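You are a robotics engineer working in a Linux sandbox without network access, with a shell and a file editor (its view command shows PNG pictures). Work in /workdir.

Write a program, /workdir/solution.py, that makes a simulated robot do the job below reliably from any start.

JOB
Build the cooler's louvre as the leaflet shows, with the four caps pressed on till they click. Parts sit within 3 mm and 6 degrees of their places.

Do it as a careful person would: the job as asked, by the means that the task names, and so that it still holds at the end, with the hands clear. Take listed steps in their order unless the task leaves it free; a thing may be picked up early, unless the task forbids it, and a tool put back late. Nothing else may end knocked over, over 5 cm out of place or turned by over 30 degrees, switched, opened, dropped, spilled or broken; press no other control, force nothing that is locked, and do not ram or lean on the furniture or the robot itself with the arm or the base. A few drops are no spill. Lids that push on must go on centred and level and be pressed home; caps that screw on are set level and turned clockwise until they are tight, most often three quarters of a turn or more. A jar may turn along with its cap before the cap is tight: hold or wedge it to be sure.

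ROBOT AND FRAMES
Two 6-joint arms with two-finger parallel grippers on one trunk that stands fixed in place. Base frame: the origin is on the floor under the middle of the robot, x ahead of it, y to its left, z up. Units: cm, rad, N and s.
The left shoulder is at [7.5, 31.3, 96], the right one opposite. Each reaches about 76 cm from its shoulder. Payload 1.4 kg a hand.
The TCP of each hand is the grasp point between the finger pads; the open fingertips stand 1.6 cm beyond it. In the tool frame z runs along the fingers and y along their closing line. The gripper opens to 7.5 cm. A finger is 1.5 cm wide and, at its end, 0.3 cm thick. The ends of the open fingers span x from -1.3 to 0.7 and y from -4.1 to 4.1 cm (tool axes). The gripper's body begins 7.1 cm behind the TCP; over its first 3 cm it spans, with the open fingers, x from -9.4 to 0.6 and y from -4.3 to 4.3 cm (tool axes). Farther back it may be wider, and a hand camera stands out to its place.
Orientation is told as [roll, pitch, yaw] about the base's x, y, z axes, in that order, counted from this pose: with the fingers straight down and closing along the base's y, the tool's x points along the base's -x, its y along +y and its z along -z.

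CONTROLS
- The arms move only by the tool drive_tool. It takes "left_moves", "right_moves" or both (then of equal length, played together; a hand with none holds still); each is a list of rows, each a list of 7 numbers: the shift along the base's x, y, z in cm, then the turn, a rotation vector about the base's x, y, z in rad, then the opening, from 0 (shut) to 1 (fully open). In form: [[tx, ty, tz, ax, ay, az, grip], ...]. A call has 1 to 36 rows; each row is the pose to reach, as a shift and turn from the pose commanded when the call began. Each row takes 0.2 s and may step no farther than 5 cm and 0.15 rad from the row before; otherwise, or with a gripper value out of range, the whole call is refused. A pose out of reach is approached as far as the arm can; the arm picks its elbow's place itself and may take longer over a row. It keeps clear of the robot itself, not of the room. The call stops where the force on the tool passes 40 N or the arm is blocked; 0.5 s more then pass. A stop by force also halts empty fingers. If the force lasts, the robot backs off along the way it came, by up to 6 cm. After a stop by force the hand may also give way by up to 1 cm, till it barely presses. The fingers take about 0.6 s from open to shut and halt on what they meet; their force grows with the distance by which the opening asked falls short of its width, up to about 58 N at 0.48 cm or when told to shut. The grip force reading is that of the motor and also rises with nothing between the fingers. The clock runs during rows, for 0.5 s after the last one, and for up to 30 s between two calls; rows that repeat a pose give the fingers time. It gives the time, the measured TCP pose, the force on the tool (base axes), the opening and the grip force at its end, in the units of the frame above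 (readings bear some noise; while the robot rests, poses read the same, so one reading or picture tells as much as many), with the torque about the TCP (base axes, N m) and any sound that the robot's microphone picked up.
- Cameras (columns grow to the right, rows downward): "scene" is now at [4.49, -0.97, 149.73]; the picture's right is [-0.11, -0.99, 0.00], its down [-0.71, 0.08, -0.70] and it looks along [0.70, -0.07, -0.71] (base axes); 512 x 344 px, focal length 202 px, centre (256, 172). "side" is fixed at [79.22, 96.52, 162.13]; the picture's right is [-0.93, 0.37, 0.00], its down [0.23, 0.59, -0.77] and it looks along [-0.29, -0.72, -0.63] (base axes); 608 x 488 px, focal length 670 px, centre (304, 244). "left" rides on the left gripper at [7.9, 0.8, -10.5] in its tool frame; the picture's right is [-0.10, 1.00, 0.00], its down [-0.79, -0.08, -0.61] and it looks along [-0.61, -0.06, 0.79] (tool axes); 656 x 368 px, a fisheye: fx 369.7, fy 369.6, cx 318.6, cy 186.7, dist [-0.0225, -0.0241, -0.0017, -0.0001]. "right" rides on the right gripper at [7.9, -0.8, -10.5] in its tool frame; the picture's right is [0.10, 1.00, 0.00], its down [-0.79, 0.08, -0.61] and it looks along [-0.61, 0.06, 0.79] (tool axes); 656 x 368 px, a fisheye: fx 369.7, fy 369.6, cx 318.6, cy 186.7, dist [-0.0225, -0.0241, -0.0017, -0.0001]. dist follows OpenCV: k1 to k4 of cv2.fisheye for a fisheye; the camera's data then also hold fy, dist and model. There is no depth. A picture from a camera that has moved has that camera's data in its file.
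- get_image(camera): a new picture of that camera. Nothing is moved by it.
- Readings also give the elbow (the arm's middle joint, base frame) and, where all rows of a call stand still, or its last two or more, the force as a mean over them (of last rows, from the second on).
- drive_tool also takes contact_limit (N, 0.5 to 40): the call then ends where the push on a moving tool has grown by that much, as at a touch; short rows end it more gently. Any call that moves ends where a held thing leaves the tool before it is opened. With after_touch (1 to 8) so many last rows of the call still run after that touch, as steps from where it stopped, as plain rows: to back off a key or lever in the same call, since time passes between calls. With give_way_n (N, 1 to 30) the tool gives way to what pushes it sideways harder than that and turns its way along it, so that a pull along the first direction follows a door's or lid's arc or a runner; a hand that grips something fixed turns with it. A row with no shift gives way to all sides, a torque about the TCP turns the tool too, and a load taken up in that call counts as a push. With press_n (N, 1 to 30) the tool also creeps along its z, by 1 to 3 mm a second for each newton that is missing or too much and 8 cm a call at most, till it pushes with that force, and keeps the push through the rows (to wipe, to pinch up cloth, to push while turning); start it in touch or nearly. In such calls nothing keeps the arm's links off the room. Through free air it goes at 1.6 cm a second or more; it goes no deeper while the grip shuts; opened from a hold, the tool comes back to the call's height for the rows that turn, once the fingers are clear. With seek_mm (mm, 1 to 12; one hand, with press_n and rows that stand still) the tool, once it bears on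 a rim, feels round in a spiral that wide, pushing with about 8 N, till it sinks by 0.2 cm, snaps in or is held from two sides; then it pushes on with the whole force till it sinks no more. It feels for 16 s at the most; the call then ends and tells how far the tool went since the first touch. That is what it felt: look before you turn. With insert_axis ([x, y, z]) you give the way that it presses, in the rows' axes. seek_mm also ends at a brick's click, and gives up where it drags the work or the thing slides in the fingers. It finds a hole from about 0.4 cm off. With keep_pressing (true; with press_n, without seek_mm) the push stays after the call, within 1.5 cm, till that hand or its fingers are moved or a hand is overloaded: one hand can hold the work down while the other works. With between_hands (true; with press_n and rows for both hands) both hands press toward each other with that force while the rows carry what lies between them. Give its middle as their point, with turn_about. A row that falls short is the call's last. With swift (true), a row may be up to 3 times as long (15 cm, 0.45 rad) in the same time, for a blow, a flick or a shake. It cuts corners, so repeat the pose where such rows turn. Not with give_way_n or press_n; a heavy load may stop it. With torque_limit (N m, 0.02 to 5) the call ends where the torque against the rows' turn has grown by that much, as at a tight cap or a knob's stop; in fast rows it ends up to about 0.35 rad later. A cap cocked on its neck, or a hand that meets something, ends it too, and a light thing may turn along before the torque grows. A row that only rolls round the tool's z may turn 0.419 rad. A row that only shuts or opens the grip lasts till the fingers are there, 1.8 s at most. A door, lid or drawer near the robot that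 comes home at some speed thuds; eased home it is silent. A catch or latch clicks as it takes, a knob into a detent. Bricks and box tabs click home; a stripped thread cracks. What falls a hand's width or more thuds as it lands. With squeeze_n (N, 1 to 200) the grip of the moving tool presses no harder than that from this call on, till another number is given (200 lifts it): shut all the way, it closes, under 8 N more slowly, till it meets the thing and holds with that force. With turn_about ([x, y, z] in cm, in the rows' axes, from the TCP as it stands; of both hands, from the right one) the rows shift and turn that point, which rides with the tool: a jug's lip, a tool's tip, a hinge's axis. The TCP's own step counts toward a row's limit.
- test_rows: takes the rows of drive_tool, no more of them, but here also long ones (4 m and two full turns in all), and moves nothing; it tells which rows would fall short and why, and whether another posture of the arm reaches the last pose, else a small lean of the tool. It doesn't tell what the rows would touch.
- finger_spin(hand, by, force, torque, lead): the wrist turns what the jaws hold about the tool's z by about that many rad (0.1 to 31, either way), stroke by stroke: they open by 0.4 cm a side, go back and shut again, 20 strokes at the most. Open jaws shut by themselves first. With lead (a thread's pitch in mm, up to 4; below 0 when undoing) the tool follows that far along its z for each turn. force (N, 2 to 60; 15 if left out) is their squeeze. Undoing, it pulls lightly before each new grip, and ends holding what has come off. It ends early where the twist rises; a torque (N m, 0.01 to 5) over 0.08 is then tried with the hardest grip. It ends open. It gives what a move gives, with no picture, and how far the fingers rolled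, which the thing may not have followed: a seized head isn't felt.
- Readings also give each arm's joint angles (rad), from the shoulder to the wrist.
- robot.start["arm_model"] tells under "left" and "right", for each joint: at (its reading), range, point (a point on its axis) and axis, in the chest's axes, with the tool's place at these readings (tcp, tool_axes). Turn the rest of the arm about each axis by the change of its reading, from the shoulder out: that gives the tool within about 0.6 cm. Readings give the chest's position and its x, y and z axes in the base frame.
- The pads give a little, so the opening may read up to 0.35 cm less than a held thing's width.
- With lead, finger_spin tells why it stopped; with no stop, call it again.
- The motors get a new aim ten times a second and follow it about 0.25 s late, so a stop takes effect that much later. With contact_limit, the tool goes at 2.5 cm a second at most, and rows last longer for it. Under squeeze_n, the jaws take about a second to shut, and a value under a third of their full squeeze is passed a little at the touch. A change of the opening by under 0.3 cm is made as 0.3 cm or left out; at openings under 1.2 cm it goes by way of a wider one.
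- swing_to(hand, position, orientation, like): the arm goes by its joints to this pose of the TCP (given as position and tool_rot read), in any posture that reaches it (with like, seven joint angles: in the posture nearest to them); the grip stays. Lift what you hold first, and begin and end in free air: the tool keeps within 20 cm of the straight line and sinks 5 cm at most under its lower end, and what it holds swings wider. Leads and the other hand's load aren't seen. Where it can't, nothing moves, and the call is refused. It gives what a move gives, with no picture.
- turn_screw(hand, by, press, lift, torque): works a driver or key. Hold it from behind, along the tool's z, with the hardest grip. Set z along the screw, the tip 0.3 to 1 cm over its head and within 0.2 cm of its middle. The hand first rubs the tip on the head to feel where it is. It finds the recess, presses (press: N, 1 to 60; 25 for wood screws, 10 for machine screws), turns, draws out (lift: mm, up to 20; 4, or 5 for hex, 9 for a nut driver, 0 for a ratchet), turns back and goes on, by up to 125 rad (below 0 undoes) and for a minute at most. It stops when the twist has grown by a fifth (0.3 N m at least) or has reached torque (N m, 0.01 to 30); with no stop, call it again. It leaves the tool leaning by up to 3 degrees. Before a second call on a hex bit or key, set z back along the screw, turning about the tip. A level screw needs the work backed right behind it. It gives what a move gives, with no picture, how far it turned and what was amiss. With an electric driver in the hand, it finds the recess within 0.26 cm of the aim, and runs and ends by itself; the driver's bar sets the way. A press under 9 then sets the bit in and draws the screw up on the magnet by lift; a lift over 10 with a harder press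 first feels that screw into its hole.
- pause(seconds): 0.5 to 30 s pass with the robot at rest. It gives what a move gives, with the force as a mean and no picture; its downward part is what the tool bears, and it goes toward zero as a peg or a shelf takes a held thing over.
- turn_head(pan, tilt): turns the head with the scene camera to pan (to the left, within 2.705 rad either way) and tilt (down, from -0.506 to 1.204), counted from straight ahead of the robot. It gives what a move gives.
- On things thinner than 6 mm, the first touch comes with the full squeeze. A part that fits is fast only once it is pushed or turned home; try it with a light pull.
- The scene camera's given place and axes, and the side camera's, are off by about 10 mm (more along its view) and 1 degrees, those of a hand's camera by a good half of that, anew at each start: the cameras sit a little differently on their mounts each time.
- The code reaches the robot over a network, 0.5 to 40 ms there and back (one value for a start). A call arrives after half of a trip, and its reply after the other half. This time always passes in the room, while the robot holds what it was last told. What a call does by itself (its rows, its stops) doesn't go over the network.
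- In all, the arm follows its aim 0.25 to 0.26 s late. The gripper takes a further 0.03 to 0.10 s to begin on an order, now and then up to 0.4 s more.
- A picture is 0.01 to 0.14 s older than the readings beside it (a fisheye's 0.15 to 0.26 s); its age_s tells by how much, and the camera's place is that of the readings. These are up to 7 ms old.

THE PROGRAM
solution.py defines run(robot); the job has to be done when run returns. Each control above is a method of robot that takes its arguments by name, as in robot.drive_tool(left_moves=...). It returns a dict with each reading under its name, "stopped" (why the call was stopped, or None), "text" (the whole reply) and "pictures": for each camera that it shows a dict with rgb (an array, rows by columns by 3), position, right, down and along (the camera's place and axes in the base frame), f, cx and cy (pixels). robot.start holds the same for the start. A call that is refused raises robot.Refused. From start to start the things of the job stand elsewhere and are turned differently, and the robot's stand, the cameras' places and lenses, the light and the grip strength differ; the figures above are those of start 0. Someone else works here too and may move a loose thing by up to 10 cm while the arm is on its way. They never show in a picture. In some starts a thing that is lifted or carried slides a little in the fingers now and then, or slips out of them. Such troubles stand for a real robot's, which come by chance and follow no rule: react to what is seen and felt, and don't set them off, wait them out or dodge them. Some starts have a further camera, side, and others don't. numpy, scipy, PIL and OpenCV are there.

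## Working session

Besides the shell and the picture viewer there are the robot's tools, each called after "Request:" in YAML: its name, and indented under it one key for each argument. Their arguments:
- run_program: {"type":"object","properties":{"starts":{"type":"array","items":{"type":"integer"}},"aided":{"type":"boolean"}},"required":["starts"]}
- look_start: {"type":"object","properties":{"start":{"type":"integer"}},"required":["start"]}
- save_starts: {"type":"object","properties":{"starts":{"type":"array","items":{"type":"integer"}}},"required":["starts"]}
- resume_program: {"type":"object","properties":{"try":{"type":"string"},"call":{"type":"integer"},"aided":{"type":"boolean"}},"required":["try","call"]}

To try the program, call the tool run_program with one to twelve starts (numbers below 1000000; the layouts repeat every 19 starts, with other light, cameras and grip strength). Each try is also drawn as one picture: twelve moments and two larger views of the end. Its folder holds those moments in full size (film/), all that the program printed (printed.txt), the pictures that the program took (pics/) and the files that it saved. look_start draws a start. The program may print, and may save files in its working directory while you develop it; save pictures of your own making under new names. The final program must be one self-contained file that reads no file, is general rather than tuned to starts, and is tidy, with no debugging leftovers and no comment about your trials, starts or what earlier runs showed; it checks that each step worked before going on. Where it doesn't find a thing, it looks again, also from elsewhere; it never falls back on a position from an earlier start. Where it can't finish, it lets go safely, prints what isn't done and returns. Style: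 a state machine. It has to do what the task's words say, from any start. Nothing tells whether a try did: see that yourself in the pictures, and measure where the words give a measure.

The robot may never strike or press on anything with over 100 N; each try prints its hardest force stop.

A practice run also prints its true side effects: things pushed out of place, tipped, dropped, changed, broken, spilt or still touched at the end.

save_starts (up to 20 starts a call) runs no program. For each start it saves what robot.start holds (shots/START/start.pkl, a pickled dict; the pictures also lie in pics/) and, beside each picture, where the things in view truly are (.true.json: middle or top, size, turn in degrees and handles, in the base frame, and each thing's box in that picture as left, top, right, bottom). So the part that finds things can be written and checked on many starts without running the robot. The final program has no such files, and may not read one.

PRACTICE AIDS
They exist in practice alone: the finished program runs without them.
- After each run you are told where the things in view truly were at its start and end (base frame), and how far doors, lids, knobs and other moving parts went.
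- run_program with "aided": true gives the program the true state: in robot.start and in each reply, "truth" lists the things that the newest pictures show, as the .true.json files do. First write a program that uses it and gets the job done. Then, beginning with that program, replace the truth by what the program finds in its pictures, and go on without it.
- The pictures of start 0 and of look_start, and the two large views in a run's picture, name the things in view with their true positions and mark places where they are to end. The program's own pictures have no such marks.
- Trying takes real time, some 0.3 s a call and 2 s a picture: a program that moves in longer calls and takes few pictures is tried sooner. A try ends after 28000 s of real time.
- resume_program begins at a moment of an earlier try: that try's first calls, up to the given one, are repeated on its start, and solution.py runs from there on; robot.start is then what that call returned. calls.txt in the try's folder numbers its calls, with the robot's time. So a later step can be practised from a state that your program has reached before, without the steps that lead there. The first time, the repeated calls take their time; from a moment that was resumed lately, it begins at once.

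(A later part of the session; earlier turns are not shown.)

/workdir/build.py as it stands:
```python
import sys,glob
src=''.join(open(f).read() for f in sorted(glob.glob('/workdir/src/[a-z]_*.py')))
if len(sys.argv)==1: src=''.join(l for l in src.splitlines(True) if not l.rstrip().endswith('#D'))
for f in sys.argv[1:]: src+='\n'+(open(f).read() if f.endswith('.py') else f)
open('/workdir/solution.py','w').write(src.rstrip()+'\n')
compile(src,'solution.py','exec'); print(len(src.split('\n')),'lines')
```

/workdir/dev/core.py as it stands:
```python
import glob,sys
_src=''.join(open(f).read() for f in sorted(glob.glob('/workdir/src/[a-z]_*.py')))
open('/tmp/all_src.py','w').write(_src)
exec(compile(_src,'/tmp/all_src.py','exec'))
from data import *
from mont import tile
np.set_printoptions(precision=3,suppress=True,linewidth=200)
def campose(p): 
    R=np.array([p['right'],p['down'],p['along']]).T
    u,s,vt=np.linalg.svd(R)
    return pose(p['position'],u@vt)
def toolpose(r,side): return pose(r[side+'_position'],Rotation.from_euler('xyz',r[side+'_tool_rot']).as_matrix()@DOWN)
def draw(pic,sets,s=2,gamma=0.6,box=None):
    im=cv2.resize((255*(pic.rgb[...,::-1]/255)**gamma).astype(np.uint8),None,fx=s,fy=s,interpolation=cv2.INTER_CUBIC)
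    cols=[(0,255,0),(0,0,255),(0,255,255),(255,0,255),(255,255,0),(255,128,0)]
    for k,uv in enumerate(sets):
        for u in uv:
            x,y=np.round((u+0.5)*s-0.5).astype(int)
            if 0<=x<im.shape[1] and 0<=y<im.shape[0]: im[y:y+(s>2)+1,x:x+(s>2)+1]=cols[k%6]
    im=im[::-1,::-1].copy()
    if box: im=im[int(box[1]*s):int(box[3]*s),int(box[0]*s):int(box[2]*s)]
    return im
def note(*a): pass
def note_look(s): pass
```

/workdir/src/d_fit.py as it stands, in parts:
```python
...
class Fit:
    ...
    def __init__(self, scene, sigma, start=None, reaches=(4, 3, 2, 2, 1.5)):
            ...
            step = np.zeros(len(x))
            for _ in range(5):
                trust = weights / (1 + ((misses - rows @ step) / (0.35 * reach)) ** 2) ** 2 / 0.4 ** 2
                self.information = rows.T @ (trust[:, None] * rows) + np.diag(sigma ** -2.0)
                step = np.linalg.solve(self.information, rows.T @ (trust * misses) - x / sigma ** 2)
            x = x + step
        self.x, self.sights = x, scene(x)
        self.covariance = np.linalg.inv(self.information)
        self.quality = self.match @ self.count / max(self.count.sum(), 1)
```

```bash
cd /workdir && cat src/i_find.py dev/rec.py dev/t49.py dev/t50.py dev/t51.py dev/t52.py
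```

```text
# ---------------------------------------------------------------- finding things on the table

CELL = 0.4
MAP_X, MAP_Y = np.arange(22, 88, CELL), np.arange(-80, 76, CELL)
FRAME_BLOCK = Shape([box((-13.7, -8.5, 0), (13.7, 8.5, 4.2))], pitch=9)
ROUGH = np.array([0.8, 0.8, 0.25, 0.01, 0.01, 0.04])
FALLEN_STRIP = [pose(-STRIP.foot * EZ), pose((0, 0.5, 0.7), about(0, np.pi / 2))]      # off its rest, or on its side


def top_view(views, colour, height, frame=None):
    """The pictures' likeness to a colour, laid on a level plane, and which cells they show (past the frame, if given)."""
    cells = grid(MAP_X, MAP_Y, [height]).reshape(len(MAP_X), len(MAP_Y), 3)
    total, weight = np.zeros((2,) + cells.shape[:2], np.float32)
    for view in views:
        seen = apply(inv(view.camera), cells)
        pixels = view.picture.project(seen)
        shown = (view.free(pixels) & (seen[..., 2] > 1)) * (30 / np.linalg.norm(seen, axis=-1)) ** 3
        if frame:
            back = inv(frame.T)
            shown *= ~FRAME_BLOCK.hides(apply(back, view.camera[:3, 3]), apply(back, cells.reshape(-1, 3)), 0.0).reshape(shown.shape)
        total += shown * view.picture.sample(view.picture.likeness(colour), pixels)
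        weight += shown
    return total / np.maximum(weight, 1e-6), np.float32(weight > 0.03)


def on_map(image, points):
    cells = np.round((points[..., :2] - [MAP_X[0], MAP_Y[0]]) / CELL).astype(int)
    i, j = np.moveaxis(np.clip(cells, 0, np.array(image.shape) - 1), -1, 0)
    return image[i, j]


def mean_under(image, kernel):
    return cv2.filter2D(image, -1, np.float32(kernel / np.abs(kernel).sum()), borderType=cv2.BORDER_CONSTANT)


def peaks(score, size, step, count, least):
    """The best places and turns by score(u, v), a map for a window whose cells lie at (u, v)."""
    steps, yaws = span(size, CELL), np.arange(0, np.pi, step)
    scores = [score(*(grid(steps, steps) @ turn(EZ * yaw)[:2, :2]).T.reshape(2, len(steps), -1)) for yaw in yaws]
    best, which = np.max(scores, 0), np.argmax(scores, 0)
    tops = np.argwhere((best == ndimage.maximum_filter(best, 7)) & (best > least))
    return [(np.array([MAP_X[i], MAP_Y[j]]), yaws[which[i, j]]) for i, j in tops[np.argsort(-best[tuple(tops.T)])[:count]]]


def patches(views, colour, height, half, count, wall=99.0, rim=(1.0, 2.4), step=3 * DEG, within=1):
    """The likeliest places and turns of a rectangle (half sizes) that stands out from a rim around it."""
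    likeness, shown = top_view(views, colour, height)

    def score(u, v):
        out = np.maximum(np.abs(u) - half[0], np.abs(v) - half[1])
        apart = np.maximum(out, -out - wall)
        inner, outer = (mean_under(likeness * shown, mask) * (1 + slack) / (mean_under(shown, mask) + slack)
                        for mask, slack in ((1.0 * (apart <= 0), 0.5), (1.0 * (apart > rim[0]) * (apart < rim[1]), 0.05)))
        return (inner - outer) * within

    return peaks(score, np.hypot(*half) + rim[1], step, count, 0.15)


class Bench:
    """Maps of the table top: how far each cell lies within its edge, and how high the leaflet stands there."""

    def __init__(self, world, views):
        def largest(mask):
            labels = ndimage.label(mask)[0]
            return labels == np.argmax(np.bincount(labels.ravel(), minlength=2)[1:]) + 1

        def rounded(mask, operation, size):
            disc = cv2.getStructuringElement(cv2.MORPH_ELLIPSE, (int(size / CELL) | 1,) * 2)
            return cv2.morphologyEx(np.uint8(mask), operation, disc) > 0

        self.away = world.frame.T[:3, 1] * np.sign(world.frame.T[0, 1])
        wood = np.prod(top_view(views, "wood", world.table), 0)
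        white = np.prod(top_view(views, "white", world.table, world.frame), 0)
        cells = grid(MAP_X, MAP_Y, [world.table]).reshape(len(MAP_X), len(MAP_Y), 3)
        along, across, _ = np.moveaxis(apply(inv(world.frame.T), cells), -1, 0)
        behind = (across * np.sign(world.frame.T[0, 1]) > 10) & (np.abs(along) < 45)
        card = largest(rounded(rounded(white > 0.5, cv2.MORPH_CLOSE, 3) & behind, cv2.MORPH_OPEN, 5))
        card = rounded(card, cv2.MORPH_CLOSE, 15)
        self.leaflet = (ndimage.distance_transform_edt(~card) - ndimage.distance_transform_edt(card)) * CELL
        jig = (np.abs(along) < 16) & (np.abs(across - 2 * np.sign(world.frame.T[0, 1])) < 13)
        top = rounded(rounded(wood > 0.4, cv2.MORPH_OPEN, 1.5) | jig | card, cv2.MORPH_CLOSE, 7)
        self.inside = ndimage.distance_transform_edt(largest(ndimage.binary_fill_holes(top))) * CELL

    def off_leaflet(self, points, table):
        """About the distance of points from the leaflet, which leans away from its foot."""
        return on_map(self.leaflet, points - 0.3 * (points[..., 2:] - table) * self.away)


def best_views(world, views, kind, T, count):
    """The views that show most of a thing there, and largest."""
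    def worth(view):
        seen = apply(inv(view.camera) @ T, kind.skin)
        free = view.free(view.picture.project(seen)) & (seen[:, 2] > 1)
        for thing in world.things:
            if thing.kind.shape and thing.kind is not kind and free.any():
                free[free] = ~Sight(view.picture, thing.kind.shape, inv(view.camera) @ thing.T).hides(seen[free])
        return free.mean() ** 2 / np.linalg.norm(seen.mean(0))

    worths = np.array([worth(view) for view in views])
    return [views[n] for n in np.argsort(-worths)[:count] if worths[n] > 0.3 * worths.max()]


def match(view, kind, members, guess, sigma, tries):
    """Fits a rigid group of things of one kind to a picture; gives the fit and the group's pose."""
    hidden = view.gripper()

    def scene(x):
        T = inv(view.camera) @ guess @ nudge(x)
        return [Sight(view.picture, kind.shape, T @ member) for member in members] + hidden

    fit = Fit(scene, 2 * sigma, home_in(scene, np.zeros(6), sigma, tries), reaches=(8, 6, 5, 4, 3, 2, 2, 1.5))
    return fit, guess @ nudge(fit.x)


def find_frame(world, views):
    """Looks for the frame in one hand's pictures, and sets that arm's model by it."""
    height = world.table if world.frame else TABLE_GUESS
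    sigma = np.array([1.2, 1.2, 1.0, 0.04, 0.04, 0.04])
    for place, yaw in patches(views, "grey", height + 2.5, (13.4, 8.6), 6, wall=2.6, rim=(1.2, 3.0)):
        guess = level([*place, height + BOARD], yaw)
        for view in best_views(world, views, FRAME, guess, 2):
            fit, T = match(view, FRAME, [np.eye(4)], guess, sigma, 20000)
            if fit.count[0] < 300 or fit.quality < 0.58:
                continue
            if world.frame is None:
                world.frame = Thing(FRAME, level(T[:3, 3], wrap(yaw_of(T) + np.pi / 2, np.pi) - np.pi / 2))
                world.things.append(world.frame)
            if T[:3, 0] @ world.frame.T[:3, 0] < 0:
                T = T @ HALF_TURN
            view.hand.model.learn(view.hand.side, view.joints, world.frame.T @ inv(T) @ view.tool, np.zeros((6, 6)))
            return True
    return False


def anchor(world, views):
    """Sets each picture's place by the frame where it shows, else by the arm's model."""
    for view in views:
        view.tool = view.hand.pose_at(view.joints)
        seen = Observation(world, [view], {})
        seen.adopt()
        view.tool = seen.tool(view)


def find_stand(world, views, slots, old=None):
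    """The pose of the stand, near the old one if given, by the vanes at those places along it; None if it is not seen."""
    members = [pose(x * EX) for x in slots]
    middle, half = np.mean(slots), np.ptp(slots) / 2 + 1.4
    white = np.prod(top_view(views, "cream", world.table + 3.2), 0)
    cells, heading = grid(MAP_X, MAP_Y, [world.table]), yaw_of(old.T) if old else 0.0
    within = (world.bench.leaflet.ravel() > 3) & (FRAME.distance(apply(inv(world.frame.T), cells)) > 3)
    if old:
        within &= np.linalg.norm(cells - apply(old.T, middle * EX), axis=1) < 13

    def stripes(u, v):
        window = (np.abs(u) < half) * (np.abs(v) < 6.6)
        waves = (mean_under(white, window * f(2 * np.pi * u / 2.8)) for f in (np.cos, np.sin))
        return np.hypot(*waves) * within.reshape(white.shape)

    def fitted(view, guess, scale):
        fit, T = match(view, VANE, members, guess, scale * np.array([1.0, 0.8, 0.25, 0.01, 0.01, 0.05]), int(3000 * scale))
        return fit.match.sum() / len(slots) * (fit.count.sum() > 80 * len(slots)), T

    best, found = 0.55, None
    for place, yaw in peaks(stripes, np.hypot(half, 6.6), 3 * DEG, 5, 0.02):
        guess = world.resting(VANE, place, heading + wrap(yaw - heading, np.pi)) @ pose(-middle * EX)
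        for view in best_views(world, views, STAND, guess, 2):
            quality, T = fitted(view, guess, 1.0)
            while quality > 0.35:
                beside = max((fitted(view, T @ pose(s * 2.8 * EX), 0.15) for s in SIDES), key=lambda pair: pair[0])
                if beside[0] <= quality:
                    break
                quality, T = beside
            note("  stand", T[:2, 3], quality)  #D
            if quality > best:
                best, found = quality + 0.05, world.resting(STAND, T[:3, 3], yaw_of(T))
    return found


def guesses(world, views, kind):
    """Poses at which a missing thing of a kind may lie."""
    within = (world.bench.inside > 0.8) & (world.bench.leaflet > -0.5)
    if kind is VANE:
        racks = [stand.T @ pose(VANE.foot * EZ) for stand in world.all(STAND)] + [world.frame.T @ pose(HANG * EZ)]
        return [rack @ pose(x * EX) for rack in racks for x in SLOTS]
    if kind is CAP:
        places = [p for view in views for p in patches([view], "black", world.table + 0.8, (0.7, 0.7), 12, step=4, within=within)]
    else:
        places = patches(views, kind.colour, world.table + kind.foot + 1.0, (kind.hull[-1, 0], 0.9), 6, within=within)
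    fallen = FALLEN_STRIP if kind is STRIP and any(thing.kind is STRIP for thing in world.lost) else []
    return [world.resting(kind, place, yaw) @ way for place, yaw in places for way in [np.eye(4)] + fallen]


def find_loose(world, views, kind, count):
    """Up to count things of a kind that are not yet known, the plainest first."""
    found, tried = {}, []
    for guess in guesses(world, views, kind):
        thing = Thing(kind, guess)
        if any(np.linalg.norm(guess - T) < 0.8 for T in tried) or not plausible(world, thing):
            continue
        tried.append(guess)
        chosen = best_views(world, views, kind, guess, 3 if kind is CAP else 2)
        if len(chosen) < (2 if kind is CAP else 1):
            continue
        seen = Observation(world, chosen, {thing: ASKEW if kind is VANE else ROUGH}, anchored=False, wide=0.4)
        thing.T = slid(guess, seen.pose(thing))
        quality, points = seen.seen(thing)
        thing.misses = sum(t.kind is kind and np.linalg.norm((t.T - thing.T)[:3, 3]) < 1.5 for t in world.lost)
        plainness = quality + 0.3 * seen.colour(thing) - 0.15 * thing.misses
        note("  try", kind.name, guess[:3, 3], guess[2, 2], seen.pose(thing)[:3, 3], quality, points, plainness) if world.lost else 0  #D
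        astray = kind is VANE and abs((inv(guess) @ thing.T)[0, 3]) > 0.8
        if seen.shows(thing) and points > 80 and plainness > 0.6 and not astray:
            found[thing] = plainness
            tried.append(thing.T)
            thing.note = f"q{quality:.2f}/{points} c{seen.colour(thing):.2f}"  #D
    kept = []
    for thing in sorted(found, key=found.get, reverse=True):
        kept += [thing] * plausible(world, thing, kept)
    return kept[:count]


def plausible(world, thing, others=()):
    """Whether a thing would be within the arms' range and in nothing else."""
    middle = thing.kind.hull.mean(0)
    if min(np.linalg.norm(thing.T[:2, 3] - base[:2]) for base in BASES.values()) > 80:
        return False
    spine = apply(thing.T, middle * np.array([[1, 1, 1], [1, 1, 1.8]]))
    return all(other.kind.distance(apply(inv(other.T), spine)).min() > 0.45
               for other in (*world.things, *others) if other.kind is not REST)


# ======== development harness
import pickle as _pk, time as _time, traceback as _tb, os as _os
np.set_printoptions(precision=2, suppress=True, linewidth=200)
_LOG = []; _NOTES = []; _SNAPS = {}
def note(*a):
    _NOTES.append(f'[{len(_LOG)-1}] '+' '.join(f'{x:.2f}' if isinstance(x,(float,np.floating)) else str(x) for x in a))
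def _lq(seen,v):
    q=[seen.seen(t,[v]) for t in seen.landmarks[1:]]; n=sum(c for a,c in q)
    return f'{sum(a*c for a,c in q)/max(n,1):.2f}/{n}'
def note_look(seen):
    F=seen.world.frame; W=seen.world
    _SNAPS[len(_LOG)-1]=dict(hands=[dict(mount=h.mount,residual=h.residual,joints=h.joints,width=h.width,lag=h.lag) for h in W.hands],model=W.hands[0].model.x.copy(),
        things=[(t.kind.name,t._T,t.hand and t.hand.side,t.grip,t in W.things,t.seated) for t in seen.shown+[t for t in W.things if t not in seen.shown]],
        loose=[(seen.shown.index(t),seen.sigma.reshape(-1,6)[len(seen.views)+k]) for k,t in enumerate(seen.loose)],views=[v.hand.side for v in seen.views],x=seen.x)
    note('  look',*[f"{v.hand.side[0]}:F{seen.seen(F,[v])[0]:.2f}/{seen.seen(F,[v])[1]} L{_lq(seen,v)}"+''.join(f" t{seen.seen(t,[v])[0]:.2f}/{seen.seen(t,[v])[1]}" for t in seen.loose) for v in seen.views],*[f'c{seen.colour(t):.2f}' for t in seen.loose],'x',seen.x.reshape(-1,6)[:,:3].ravel())
    ims=[]
    for v in seen.views:
        im=cv2.resize((255*(v.picture.rgb[...,::-1]/255)**.7).astype(np.uint8),None,fx=2,fy=2,interpolation=cv2.INTER_CUBIC)
        for x in seen.fit.sights:
            if x.used and x.picture is v.picture:
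                for u in x.pixels(x.outline(seen.fit.sights,900)[0]):
                    a,b=np.round(u*2+.5).astype(int); im[b:b+1,a:a+2]=(0,255,0) if x.key[1] is F else (0,0,255)
        ims.append(im[::-1,::-1])
    cv2.imwrite(f'look{len(_LOG)-1:04d}.jpg',np.vstack(ims),[cv2.IMWRITE_JPEG_QUALITY,85])
def _strip(r): return {k: (v if k != 'pictures' else {c: {a: b for a, b in p.items() if a != 'rgb'} for c, p in v.items()}) for k, v in r.items()}
class _Rec:
    def __init__(s, robot):
        s._r, s.start, s.Refused = robot, robot.start, robot.Refused
        _LOG.append(('start', {}, _strip(robot.start)))
    def __getattr__(s, name):
        def f(**kw):
            try: r = getattr(s._r, name)(**kw)
            except s.Refused as e:
                _LOG.append((name, kw, {'refused': str(e)})); raise
            _LOG.append((name, kw, _strip(r)))
            for k in r:
                if 'sound' in k and r[k]: note('SOUND',r[k])
            return r
        return f
_run = run
def run(robot):
    t0=_time.process_time()
    try: _run(_Rec(robot))
    except Exception: print(_tb.format_exc()[-700:]); note(_tb.format_exc())
    finally:
        note('cpu',_time.process_time()-t0)
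        _pk.dump((_KEPT,_JOBS),open('jobs.pkl','wb')); _pk.dump(_LOG, open('log.pkl', 'wb')); _pk.dump(_SNAPS, open('snaps.pkl', 'wb')); open('notes.txt','w').write('\n'.join(_NOTES)+'\n')
# the job's state at each choice
import io as _io
_KEPT=[]; _JOBS={}
class _P(_pk.Pickler):
    def persistent_id(s,o):
        if isinstance(o,Kind): return ('kind',o.name)
        if isinstance(o,_Rec): return ('robot',)
        if isinstance(o,View): return ('view',o.hand.side)
        if isinstance(o,dict) and 'text' in o: return ('reply',)
        if isinstance(o,Bench):
            if not any(o.__dict__ is k for k in _KEPT): _KEPT.append(o.__dict__)
            return ('bench',len(_KEPT)-1)
        if isinstance(o,Grip): return next((('grip',k.name,h.grips.index(o)) for k,h in HANDLING.items() if o in h.grips),None)
        if isinstance(o,type) and o.__name__ in globals() and o.__module__==Job.__module__: return ('class',o.__name__)
def _keeping(name):
    old=getattr(Job,name)
    def f(self):
        b=_io.BytesIO(); _P(b).dump(self); _JOBS[len(_LOG)-1,name]=b.getvalue()
        try: return old(self)
        finally:
            if name=='report': _pk.dump((_KEPT,_JOBS),open('jobs.pkl','wb'))
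    f.__name__=name; setattr(Job,name,f)
for _n in ('choose','sweep','carry','report'): _keeping(_n)
from off import *
import core
run=sys.argv[1]
for n in map(int,sys.argv[2:]):
    W,V,loose=snapshot(run,n); v=V[0]
    o=Observation(W,[v],{}); used={(v,t) for t in o.landmarks}
    print(n,'as is',o.x,o.fit.quality,o.seen(W.frame))
    rng=np.random.default_rng(0); out=[]
    for k in range(14):
        x=rng.standard_normal(6)*CAMERA_SIGMA*1.2
        x=home_in(lambda y:o.scene(y,used),x,CAMERA_SIGMA*.7,2000)
        f=Fit(lambda y:o.scene(y,used),CAMERA_SIGMA*2,x,(5,4,3,2,2)); out.append((f.quality,f.x,f.match[0],search(lambda y:o.scene(y,used),f.x,np.zeros((1,6)),3.0),search(lambda y:o.scene(y,used),f.x,np.zeros((1,6)),.8)))
    for r in sorted(out,key=lambda r:-r[0])[:8]: print('  ',*r)
from off import *
import core
run=sys.argv[1]
for n in map(int,sys.argv[2:]):
    W,V,loose=snapshot(run,n); t=list(loose)[0]
    o=Observation(W,V,loose); used=o.anchors|{(v,t) for v in V}; own={(v,t) for v in V}
    P=lambda x: step_of(inv(W.frame.T)@o.pose(t,x))
    print(n,'as is',P(o.x),[o.seen(t,[v])[0].round(2) for v in V],search(lambda y:o.scene(y,own),o.x,np.zeros((1,len(o.x))),3.0),search(lambda y:o.scene(y,own),o.x,np.zeros((1,len(o.x))),.8))
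    rng=np.random.default_rng(0); out=[]; x0=o.x.copy()
    for k in range(10):
        x=x0.copy(); x[-6:]=rng.standard_normal(6)*IN_HAND
        x=home_in(lambda y:o.scene(y,own),x,o._block(len(V))*.7,2000)
        o.fit=f=Fit(lambda y:o.scene(y,used),o.sigma,x); out.append((o.seen(t)[0].round(2),P(f.x),np.array([o.seen(t,[v])[0] for v in V]),f.x[-6:],search(lambda y:o.scene(y,own),f.x,np.zeros((1,len(x))),3.0),search(lambda y:o.scene(y,own),f.x,np.zeros((1,len(x))),.8)))
    for r in sorted(out,key=lambda r:-r[0])[:10:2]: print('  ',*r)
"""what more starts of the fit change"""
from off import *
import glob,os,off,time
for d in sorted(sum((glob.glob(f'/workdir/runs/{a}*') for a in sys.argv[1:]),[])):
    run=os.path.basename(d); t0=time.time(); k=0; N=looks(run)
    for n in N:
        W,V,loose=snapshot(run,n)
        if not loose or run=='027_start157' and n>360: continue
        o=Observation(W,V,loose); t=list(loose)[-1]; k+=len(o.tries)
        if o.plainness>o.tries[0][0]:
            m=HANDLING[t.kind].marks
            print(run[-3:],n,t.kind.name[:4],len(V),int(bool(t.hand)),np.array([p for p,x in o.tries]).round(2),'diff %.2f'%np.abs(apply(o.pose(t),m)-apply(o.pose(t,o.tries[0][1]),m)).max(),'prior %.2f'%np.abs(apply(nudge(o.x[-6:]),m)-m).max(),flush=True)
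    print(run,len(N),k,round(time.time()-t0)); off._CALLS.clear()
from off import *
run=sys.argv[1]
for n in map(int,sys.argv[2:]):
    W,V,loose=snapshot(run,n); t=list(loose)[0]; o=Observation(W,V,loose)
    print(n,t.kind.name,o.x[-6:],np.array(o.seen(t)),np.array([p for p,x in o.tries]).round(2))
```

```bash
cd /workdir && ls runs/027_start89 | grep -v look | head -30; cat dev/off.py dev/stats.py dev/sounds.py dev/brief.py dev/sub.py; cat dev/par.sh
```

```text
calls.txt
film
film.png
jobs.pkl
log.pkl
notes.txt
pics
printed.txt
snaps.pkl
solution.py
"""offline stand-ins"""
from core import *
class FakeRobot:
    def __init__(s,start): s.start=start
def survey_world(s):
    st=pickle.load(open(f'/workdir/shots/{s}/start.pkl','rb')); W=World(FakeRobot(st)); H=dict(zip(('left','right'),W.hands)); views=[]
    for d in load(survey(s)):
        h=H[d['side']]; h.take(d['read']); views.append(View(h,d['pic']))
    for h in W.hands: h.take(st)
    return W,views
def show(obs,s=1.5,**k):
    ims=[]
    for v in obs.views:
        ims.append(draw(v.picture,[x.pixels(x.outline(obs.fit.sights,1500)[0]) for x in obs.fit.sights if x.used and x.picture is v.picture],s=s,**k))
    return ims
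def run_world(run,upto=None):
    L=calls(run); W=World(FakeRobot(L[0][2])); H=dict(zip(('left','right'),W.hands)); views=[]
    for name,kw,r in L[1:upto]:
        if name=='drive_tool':
            for side,h in H.items():
                if side+'_moves' in kw: h.take(r)
        if name=='get_image': views.append(View(H[kw['camera']],r['pictures'][kw['camera']]))
    for h in W.hands: h.take(L[0][2])
    return W,views
def ready(s):
    import os
    f=f'/tmp/r{s}.pkl'
    if os.path.exists(f): return pickle.load(open(f,'rb'))
    if s>18: W,V=run_world(f'../runs/009_start{s}'); V=V[:4]+V[8:12]
    else: W,V=survey_world(s)
    for h in W.hands: h.calibrate([h.first_view]+[v for v in V if v.hand is h][:2])
    for h in W.hands:
        vs=[v for v in V if v.hand is h]
        for v in vs: v.tool=h.pose_at(v.joints)
        find_frame(W,vs)
    anchor(W,V); anchor(W,V)
    tr=truth(s%19); t=tr['louvre frame'][0]; G=level([*t['centre'][:2],t['foot_top_z'][0]],t['yaw']*DEG)
    if G[:3,0]@W.frame.T[:3,0]<0: G=G@HALF_TURN
    G=G@inv(W.frame.T)
    for v in V: v.picture._responses={}; v.picture._likeness={}
    for h in W.hands: h.first_view=None; h.robot=None; h.reply=None
    W.frame.kind=None; pickle.dump((W,V,G,tr),open(f,'wb'))
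    return W,V,G,tr
def get(s):
    W,V,G,tr=ready(s); W.frame.kind=FRAME; return W,V,G,tr
_CALLS={}
def snapshot(run,n):
    """the world, views and loose things at a look of a run"""
    run=f'/workdir/runs/{run}'
    if run not in _CALLS: _CALLS[run]=calls(run),pickle.load(open(run+'/snaps.pkl','rb'))
    L,S=_CALLS[run]; s=S[n]; W=World(FakeRobot(L[0][2])); H=dict(zip(('left','right'),W.hands)); W.hands[0].model.x=s['model'].copy()
    for h,d in zip(W.hands,s['hands']): h.__dict__.update(d)
    K={k.name:k for k in (FRAME,VANE,LINK_BAR,STRIP,CAP,STAND,REST)}; T=[]
    for name,P,side,grip,known,seated in s['things']:
        t=Thing(K[name],P,Place(K[name],P,True) if seated else None); t.hand=H.get(side); t.grip=grip; T.append(t)
        if t.hand: t.hand.load=t
        if known: W.things.append(t)
    W.frame=W.all(FRAME)[0]
    V=[View(H[side],L[n-len(s['views'])+1+k][2]['pictures'][side]) for k,side in enumerate(s['views'])]
    return W,V,{T[i]:sg for i,sg in s['loose']}
def looks(run): return sorted(pickle.load(open(f'/workdir/runs/{run}/snaps.pkl','rb')))
import sys,re,glob,collections
import numpy as np
R=collections.defaultdict(list)
for d in sorted(sum((glob.glob(f'/workdir/runs/{a}*') for a in sys.argv[1:]),[])):
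    if d.endswith('022_start100'): continue
    try: N=open(d+'/notes.txt').read().split('\n')
    except Exception: continue
    cur=None
    for l in N:
        m=re.match(r'\[(\d+)\] +(.*)',l)
        if not m: continue
        n,t=m.groups()
        if t.startswith('MOVE'):
            w=t.split(); i=w.index('lean'); cur=None
            if t.endswith('True'):
                cur=[0,0,0,0]; R[(w[1],min(int(float(w[i-1])*2)/2,6) if w[1]!='keeper' else abs(float(w[i+1])))].append(cur)
        elif cur is not None:
            if t.startswith('line'): cur[0]+=1
            if t.startswith('HELD'): cur[1]+=1
            if t.startswith('home'): cur[2]+=int(t.split()[1])
            if t.startswith('TROUBLE'): cur[3]+=1
for k in sorted(R): a=np.array(R[k]); print(k,len(a),'lines/held/homes/trouble',a.mean(0).round(2),'max',a.max(0))
import pickle,sys,glob,re
for d in sorted(sum((glob.glob(f'/workdir/runs/{a}*') for a in sys.argv[1:]),[])):
    try: L=pickle.load(open(d+'/log.pkl','rb'))
    except Exception: continue
    print(d.split('/')[-1],*[f"{k}:{m}" if m!='snap' else m for k,(n,kw,r) in enumerate(L) for m in re.findall(r'heard: (.*)',r.get('text',''))])
"""one line per run: per move  kind hand tries"""
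import sys,re,glob
for d in sorted(sum((glob.glob(f'/workdir/runs/{a}*') for a in sys.argv[1:]),[])):
    try: N=open(d+'/notes.txt').read().split('\n')
    except Exception: print(d[-12:],'no notes'); continue
    out=''; last=''
    for l in N:
        m=re.match(r'\[(\d+)\] +(.*)',l)
        if not m: continue
        n,t=m.groups()
        if t.startswith('MOVE'):
            w=t.split(); lean=w[w.index('lean')+1]
            out+=' '+w[1][0]+('R' if ' right ' in t else 'L')+('' if lean=='0' else lean)+('' if t.endswith('True') else '>')
        elif t.startswith('HELD UP'): out+='^'
        elif t.startswith('IN '): out+='.'
        elif t.startswith('press'): last=t.split()[1]
        elif t.startswith('NO CLICK'): out+='?'
        elif t.startswith('STATE release') and last: out+=last; last=''
        elif t.startswith('TROUBLE'): out+=f'!{n}'
        elif t.startswith('NOT SHOWN'): out+=f'~{n}'
        elif t.startswith('STOP'): out+='S' if not out.endswith('SSS') else ''
        elif t.startswith('route short'): out+='r'
    print(d.split('/')[-1],'L%d'%(int(d.split('start')[1])%19),out,'|',n)
def sub(f,a,b,n=1):
    f='/workdir/'+f; s=open(f).read(); assert s.count(a)>=1,(f,a); open(f,'w').write(s.replace(a,b) if n==0 else s.replace(a,b,n))
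def cut(f,a,b,new):
    """replaces from a up to (not including) b"""
    f='/workdir/'+f; s=open(f).read(); i=s.index(a); j=s.index(b,i+1) if b else len(s); open(f,'w').write(s[:i]+new+s[j:])
#!/bin/bash
# par.sh script "args1" "args2"
export OMP_NUM_THREADS=1 OPENBLAS_NUM_THREADS=1
python3 $1 $2 > /tmp/a.txt 2>&1 & sleep 1; python3 $1 $3 > /tmp/b.txt 2>&1; wait; tail -q -n ${4:-15} /tmp/a.txt /tmp/b.txt
```

```bash
cd /workdir && grep -n "MOVE link" -A 60 runs/027_start89/notes.txt | cut -c1-220 | head -90
```

```text
305:[354] MOVE link bar right 1.73 lean 0 tilt 40.00 [ 43.7  -38.22] [54.66  5.38] True
306-[354] STATE take
307-[356]   look r:F0.65/415 L0.53/1084 t0.86/256 c0.95 x [-0.52  0.28  0.09 -0.02  0.04 -0.03]
308-[356] take right link bar [-0.36 -0.26 -2.78 -0.01  0.02  0.01]
309-[359] home 3 [0.01 0.   0.  ]
310-[360]   look r:F0.72/302 L0.43/1072 t0.78/501 c0.73 x [ 0.05  0.03  0.   -0.05 -0.07  0.  ]
311-[360] take right link bar [-0.06 -0.01  0.04  0.   -0.   -0.  ]
312-[361] down [ 0.08  0.02  0.13  0.   -0.01 -0.  ] [ 0.7 -0.9  0. ]
313-[362] shut 1.94 27.30 [ 0.04  0.15  0.15  0.01  0.   -0.  ]
314-[363] STATE carry
315-[368]   look r:F0.88/235 L0.68/1069 t0.70/470 l:F0.79/700 L0.57/1022 t0.83/423 c0.89 x [ 0.26  0.42 -0.26 -0.07  0.29 -0.22 -0.05 -0.03  0.03]
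316-[368] STATE set_in
317-[376] home 8 [0.26 0.07 0.31]
318-[378]   look r:F0.83/563 L0.39/1115 t0.81/325 l:F0.79/700 L0.59/1001 t0.82/273 c0.56 x [-0.02  0.09  0.06 -0.04  0.06  0.02  0.07  0.06 -0.02]
319-[378] line link bar [ 0.05 -0.15 -0.33 -0.01 -0.    0.  ] [0.5 0.  0.8]
320-[386] home 8 [0.01 0.13 0.3 ]
321-[388]   look r:F0.81/522 L0.48/1108 t0.80/356 l:F0.78/700 L0.52/1041 t0.79/345 c0.76 x [-0.    0.02  0.    0.   -0.01 -0.02  0.    0.    0.01]
322-[388] line link bar [-0.15  0.01  0.26  0.01  0.    0.  ] [ 0.5 -0.5  0.7]
323-[396] home 8 [0.04 0.1  0.14]
324-[398]   look r:F0.81/557 L0.41/1118 t0.82/330 l:F0.79/700 L0.71/1049 t0.84/293 c0.47 x [ 0.01 -0.    0.03  0.    0.04 -0.01  0.01  0.   -0.34]
325-[398] line link bar [ 0.11  0.01 -0.47  0.01 -0.01 -0.01] [-0.4 -0.2 -0.2]
326-[403] home 5 [0.02 0.03 0.09]
327-[405]   look r:F0.80/546 L0.32/1102 t0.82/365 l:F0.79/700 L0.63/1051 t0.85/325 c0.67 x [-0.   -0.03 -0.    0.   -0.01 -0.   -0.02  0.03 -0.01]
328-[405] line link bar [-0.03  0.   -0.07  0.   -0.    0.  ] [ 0.   0.7 -0.6]
329-[406] lower 0.08 [-0.04 -0.01 -0.04  0.   -0.    0.  ] [-0.3  0.1  0.3]
330-[407] lower 0.00 [-0.11  0.15 -0.06  0.01  0.   -0.  ] [1.1 0.5 1.7]
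331-[409]   look r:F0.84/563 L0.30/1120 t0.81/263 l:F0.78/700 L0.56/1064 t0.88/217 c0.42 x [ 0.04 -0.02  0.01  0.01 -0.    0.04 -0.01 -0.03  0.01]
332-[409] IN [-0.11  0.09 -0.09 -0.    0.   -0.  ] [1.1 0.5 1.7]
333-[409] STATE release
334-[413]   look r:F0.79/640 L0.66/1073 t0.86/286 l:F0.77/700 L0.58/1110 t0.82/267 c0.37 x [ 0.03  0.05 -0.02 -0.02 -0.01  0.03 -0.08  0.06 -0.1 ]
335-[413] LEFT link bar [-0.08  0.06 -0.1  -0.    0.    0.  ]
336-[413] STATE choose
337-[413] MOVE keeper strip right 5.61 lean -35 tilt 16.27 [ 52.3  -26.38] [62.15  5.8 ] True
338-[413] STATE take
339-[415]   look r:F0.77/222 L0.67/460 t0.95/454 c1.00 x [-0.02 -0.18 -0.1  -0.13  0.1  -0.  ]
340-[415] take right keeper strip [ 1.18 -0.16 -2.61  0.    0.    0.01]
341-[417] home 2 [0.04 0.02 0.04]
342-[418]   look r:F0.75/123 L0.66/63 t0.93/488 c1.00 x [-0.19 -0.03  0.11  0.05 -0.08 -0.  ]
343-[418] take right keeper strip [ 0.05 -0.15  0.05  0.    0.    0.  ]
344-[419] down [ 0.26 -0.05 -0.05  0.   -0.   -0.  ] [-4.8 -0.4  4.2]
345-[420] shut 1.62 27.80 [-0.2  -0.03 -0.03  0.    0.01 -0.01]
346-[421] STATE carry
347-[425]   look r:F0.78/261 L0.37/1079 t0.80/359 l:F0.80/700 L0.74/1236 t0.91/337 c0.98 x [ 0.38 -0.09 -0.14  0.   -0.34 -0.07  0.11 -0.08 -0.14]
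348-[425] STATE set_in
349-[433] home 8 [0.11 0.04 0.02]
350-[435]   look r:F0.00/0 L0.00/0 t0.81/359 l:F0.80/700 L0.77/1218 t0.84/346 c0.98 x [ 0.11 -0.05  0.06  0.   -0.13 -0.02 -0.04 -0.01  0.01]
351-[435] line keeper strip [-0.08 -0.01 -0.03 -0.02 -0.01  0.  ] [ 0.4 -0.6 -0.3]
352-[436] home 1 [0.02 0.03 0.15]
353-[438]   look r:F0.00/0 L0.00/0 t0.82/361 l:F0.80/700 L0.77/1226 t0.78/338 c0.97 x [ 0.31  0.12 -0.11 -0.   -0.02  0.01 -0.1  -0.    0.02]
354-[438] line keeper strip [-0.4   0.08  0.04 -0.    0.   -0.  ] [-0.3  0.5  0.5]
355-[440] home 2 [0.04 0.04 0.04]
356-[442]   look r:F0.00/0 L0.00/0 t0.80/359 l:F0.82/700 L0.77/1227 t0.84/338 c0.97 x [ 0.2   0.14 -0.03 -0.01 -0.03 -0.02 -0.07  0.01  0.  ]
357-[442] line keeper strip [-0.22  0.08 -0.1   0.   -0.   -0.  ] [3.6 1.7 0. ]
358-[446] home 4 [0.04 0.01 0.05]
359-[448]   look r:F0.00/0 L0.00/0 t0.79/359 l:F0.81/700 L0.77/1229 t0.84/338 c0.97 x [ 0.1  -0.04 -0.03 -0.02  0.02 -0.01 -0.05  0.    0.01]
360-[448] line keeper strip [-0.14 -0.02  0.03 -0.   -0.01 -0.  ] [-1.  -0.4 -0.4]
361-[449] lower 0.38 [ 0.04 -0.24  0.82 -0.01  0.   -0.  ] [-4.3 -3.   0.4]
362-[451]   look r:F0.00/0 L0.00/0 t0.79/359 l:F0.81/700 L0.78/1225 t0.92/346 c0.98 x [-0.12  0.08 -0.06  0.04 -0.04  0.02  0.02  0.    0.  ]
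363-[451] HELD UP [ 0.15 -0.11  2.06  0.   -0.    0.  ] [-4.3 -3.   0.4]
364-[455] home 4 [0.01 0.04 0.15]
365-[457]   look r:F0.77/188 L0.34/998 t0.78/360 l:F0.81/700 L0.78/1230 t0.90/344 c0.98 x [ 0.37 -0.02 -0.04  0.    0.08  0.01  0.21 -0.01 -0.01]
```

```bash
cd /workdir/dev && cat > /tmp/e.py <<'E'
from sub import *
sub('src/d_fit.py','''        self.quality = self.match @ self.count / max(self.count.sum(), 1)
''','''        shares = self.count * [sight.weight for sight in self.sights]
        self.quality = self.match @ shares / max(shares.sum(), 1)
''')
E
python3 - < /tmp/e.py; cat t40.py; python3 t40.py 027_start89 right 368 404
```

```text
from core import *
r,side,a,b=sys.argv[1],sys.argv[2],int(sys.argv[3]),int(sys.argv[4])
L=pickle.load(open(f'/workdir/runs/{r}/log.pkl','rb'))
aim=toolpose(L[0][2],side)
for n,(name,kw,rep) in enumerate(L):
    if name=='drive_tool' and side+'_moves' in kw:
        rows=kw[side+'_moves']; aim=changed(aim,np.array(rows[-1][:6])); read=toolpose(rep,side)
        if a<=n<=b:
            ja,sp=inverse(side,aim); jr=inverse(side,read)[0]
            print(n,len(rows),'aim',ja.round(3),sp.round(2),'read-aim',(jr-ja).round(3),change(aim,read)[:3].round(2),rep['text'].split('\n')[0][:60] if 'reach' in rep['text'] else '')
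        if rep['stopped'] or 'out of reach' in rep['text']: aim=read
369 14 aim [ 0.703  1.054  0.726  0.73  -0.375 -0.516] 3.37 read-aim [-0.004 -0.006  0.003  0.002  0.006 -0.002] [ 0.05 -0.13  0.2 ] 
370 15 aim [ 0.704  1.053  0.73   0.727 -0.377 -0.518] 3.39 read-aim [-0.001 -0.013  0.019 -0.006  0.004 -0.   ] [-0.16 -0.11  0.13] 
371 15 aim [ 0.703  1.056  0.724  0.729 -0.377 -0.519] 3.35 read-aim [-0.001 -0.013  0.018 -0.005  0.007 -0.005] [-0.14 -0.07  0.18] 
372 15 aim [ 0.703  1.057  0.722  0.73  -0.379 -0.518] 3.32 read-aim [-0.003 -0.01   0.003  0.007  0.006 -0.007] [-0.01 -0.11  0.37] 
373 15 aim [ 0.704  1.056  0.727  0.725 -0.379 -0.516] 3.37 read-aim [-0.002 -0.007  0.006  0.005  0.007 -0.003] [-0.12 -0.08  0.12] 
374 15 aim [ 0.704  1.055  0.729  0.723 -0.379 -0.517] 3.39 read-aim [-0.003 -0.012  0.003 -0.006 -0.001  0.   ] [ 0.25 -0.03  0.65] 
375 15 aim [ 0.704  1.058  0.733  0.731 -0.372 -0.522] 3.42 read-aim [-0.    -0.01   0.008 -0.005  0.003 -0.006] [-0.    0.06  0.34] 
376 15 aim [ 0.703  1.057  0.731  0.731 -0.374 -0.519] 3.41 read-aim [-0.001 -0.005 -0.002  0.008  0.002 -0.007] [-0.04 -0.02  0.24] 
379 15 aim [ 0.705  1.049  0.742  0.723 -0.378 -0.52 ] 3.51 read-aim [-0.002 -0.    -0.008  0.016  0.005 -0.003] [-0.08 -0.09  0.09] 
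380 15 aim [ 0.705  1.045  0.746  0.716 -0.38  -0.521] 3.55 read-aim [-0.003 -0.005  0.     0.012  0.005 -0.004] [-0.09 -0.17  0.14] 
381 15 aim [ 0.705  1.046  0.745  0.714 -0.381 -0.521] 3.54 read-aim [-0.003 -0.013  0.016 -0.003  0.001 -0.006] [-0.06 -0.2   0.23] 
382 15 aim [ 0.706  1.05   0.737  0.72  -0.379 -0.52 ] 3.46 read-aim [-0.001 -0.011  0.006  0.01   0.004 -0.004] [-0.15 -0.14  0.31] 
383 15 aim [ 0.705  1.051  0.737  0.717 -0.38  -0.52 ] 3.47 read-aim [-0.002 -0.011  0.011  0.005  0.006 -0.004] [-0.17 -0.15  0.2 ] 
384 15 aim [ 0.705  1.051  0.735  0.718 -0.381 -0.521] 3.45 read-aim [-0.002 -0.011  0.02  -0.004  0.004  0.   ] [-0.19 -0.27 -0.06] 
385 15 aim [ 0.706  1.051  0.73   0.722 -0.381 -0.523] 3.4 read-aim [-0.001 -0.008  0.009 -0.001  0.004 -0.004] [-0.1  -0.05  0.13] 
386 15 aim [ 0.705  1.05   0.732  0.723 -0.381 -0.522] 3.42 read-aim [-0.001 -0.012  0.007  0.005  0.007 -0.006] [-0.1  -0.02  0.39] 
389 15 aim [ 0.702  1.059  0.716  0.739 -0.376 -0.523] 3.27 read-aim [-0.001 -0.008  0.007  0.003  0.001 -0.008] [-0.08 -0.08  0.21] 
390 15 aim [ 0.702  1.058  0.717  0.739 -0.374 -0.521] 3.28 read-aim [-0.003 -0.011  0.012 -0.     0.007 -0.006] [-0.08 -0.13  0.21] 
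391 15 aim [ 0.703  1.059  0.716  0.74  -0.376 -0.521] 3.27 read-aim [-0.002 -0.016  0.018 -0.003  0.006 -0.007] [-0.13 -0.13  0.3 ] 
392 15 aim [ 0.703  1.061  0.712  0.742 -0.376 -0.521] 3.24 read-aim [-0.001  0.001 -0.008  0.016  0.003 -0.005] [-0.11 -0.07  0.07] 
393 15 aim [ 0.702  1.055  0.722  0.734 -0.375 -0.521] 3.32 read-aim [-0.003 -0.011  0.015 -0.001  0.003 -0.006] [-0.13 -0.22  0.09] 
394 15 aim [ 0.703  1.057  0.717  0.738 -0.374 -0.521] 3.28 read-aim [-0.002 -0.006  0.005  0.003  0.004 -0.008] [-0.07 -0.06  0.11] 
395 15 aim [ 0.703  1.056  0.718  0.738 -0.375 -0.52 ] 3.29 read-aim [-0.003 -0.013  0.014  0.     0.006 -0.007] [-0.08 -0.18  0.25] 
396 15 aim [ 0.703  1.058  0.715  0.739 -0.375 -0.52 ] 3.27 read-aim [-0.003 -0.012  0.018 -0.006  0.004 -0.002] [-0.09 -0.21  0.09] 
399 15 aim [ 0.701  1.054  0.706  0.753 -0.365 -0.515] 3.18 read-aim [-0.001 -0.002 -0.013  0.019  0.002 -0.004] [-0.02 -0.05  0.34] 
400 15 aim [ 0.701  1.05   0.718  0.744 -0.364 -0.515] 3.28 read-aim [-0.003 -0.011  0.013 -0.002  0.007 -0.003] [-0.09 -0.11  0.18] 
401 15 aim [ 0.701  1.052  0.713  0.748 -0.366 -0.516] 3.24 read-aim [-0.003 -0.009  0.007  0.004  0.004 -0.002] [-0.07 -0.17  0.2 ] 
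402 15 aim [ 0.701  1.052  0.713  0.748 -0.366 -0.517] 3.24 read-aim [-0.005 -0.005 -0.004  0.012  0.008 -0.003] [ 0.03 -0.16  0.29] 
403 15 aim [ 0.702  1.051  0.718  0.744 -0.367 -0.517] 3.29 read-aim [-0.002 -0.003 -0.004  0.011  0.003 -0.003] [-0.03 -0.08  0.2 ] 
```

```bash
cd /workdir && python3 build.py dev/rec.py && cd dev && python3 t52.py 027_start89 435 438 442 && cat core.py | head -30
```

```text
2411 lines
435 keeper strip [ 0.011  0.012  0.024 -0.018 -0.003  0.001] [  0.819 707.   ] [1.11 1.11]
438 keeper strip [ 0.043  0.002  0.016 -0.005 -0.003  0.001] [  0.793 707.   ] [1.09 1.08]
442 keeper strip [ 0.137  0.008  0.001  0.002 -0.003  0.001] [  0.802 706.   ] [1.09 1.09]
import glob,sys
_src=''.join(open(f).read() for f in sorted(glob.glob('/workdir/src/[a-z]_*.py')))
open('/tmp/all_src.py','w').write(_src)
exec(compile(_src,'/tmp/all_src.py','exec'))
from data import *
from mont import tile
np.set_printoptions(precision=3,suppress=True,linewidth=200)
def campose(p): 
    R=np.array([p['right'],p['down'],p['along']]).T
    u,s,vt=np.linalg.svd(R)
    return pose(p['position'],u@vt)
def toolpose(r,side): return pose(r[side+'_position'],Rotation.from_euler('xyz',r[side+'_tool_rot']).as_matrix()@DOWN)
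def draw(pic,sets,s=2,gamma=0.6,box=None):
    im=cv2.resize((255*(pic.rgb[...,::-1]/255)**gamma).astype(np.uint8),None,fx=s,fy=s,interpolation=cv2.INTER_CUBIC)
    cols=[(0,255,0),(0,0,255),(0,255,255),(255,0,255),(255,255,0),(255,128,0)]
    for k,uv in enumerate(sets):
        for u in uv:
            x,y=np.round((u+0.5)*s-0.5).astype(int)
            if 0<=x<im.shape[1] and 0<=y<im.shape[0]: im[y:y+(s>2)+1,x:x+(s>2)+1]=cols[k%6]
    im=im[::-1,::-1].copy()
    if box: im=im[int(box[1]*s):int(box[3]*s),int(box[0]*s):int(box[2]*s)]
    return im
def note(*a): pass
def note_look(s): pass
```

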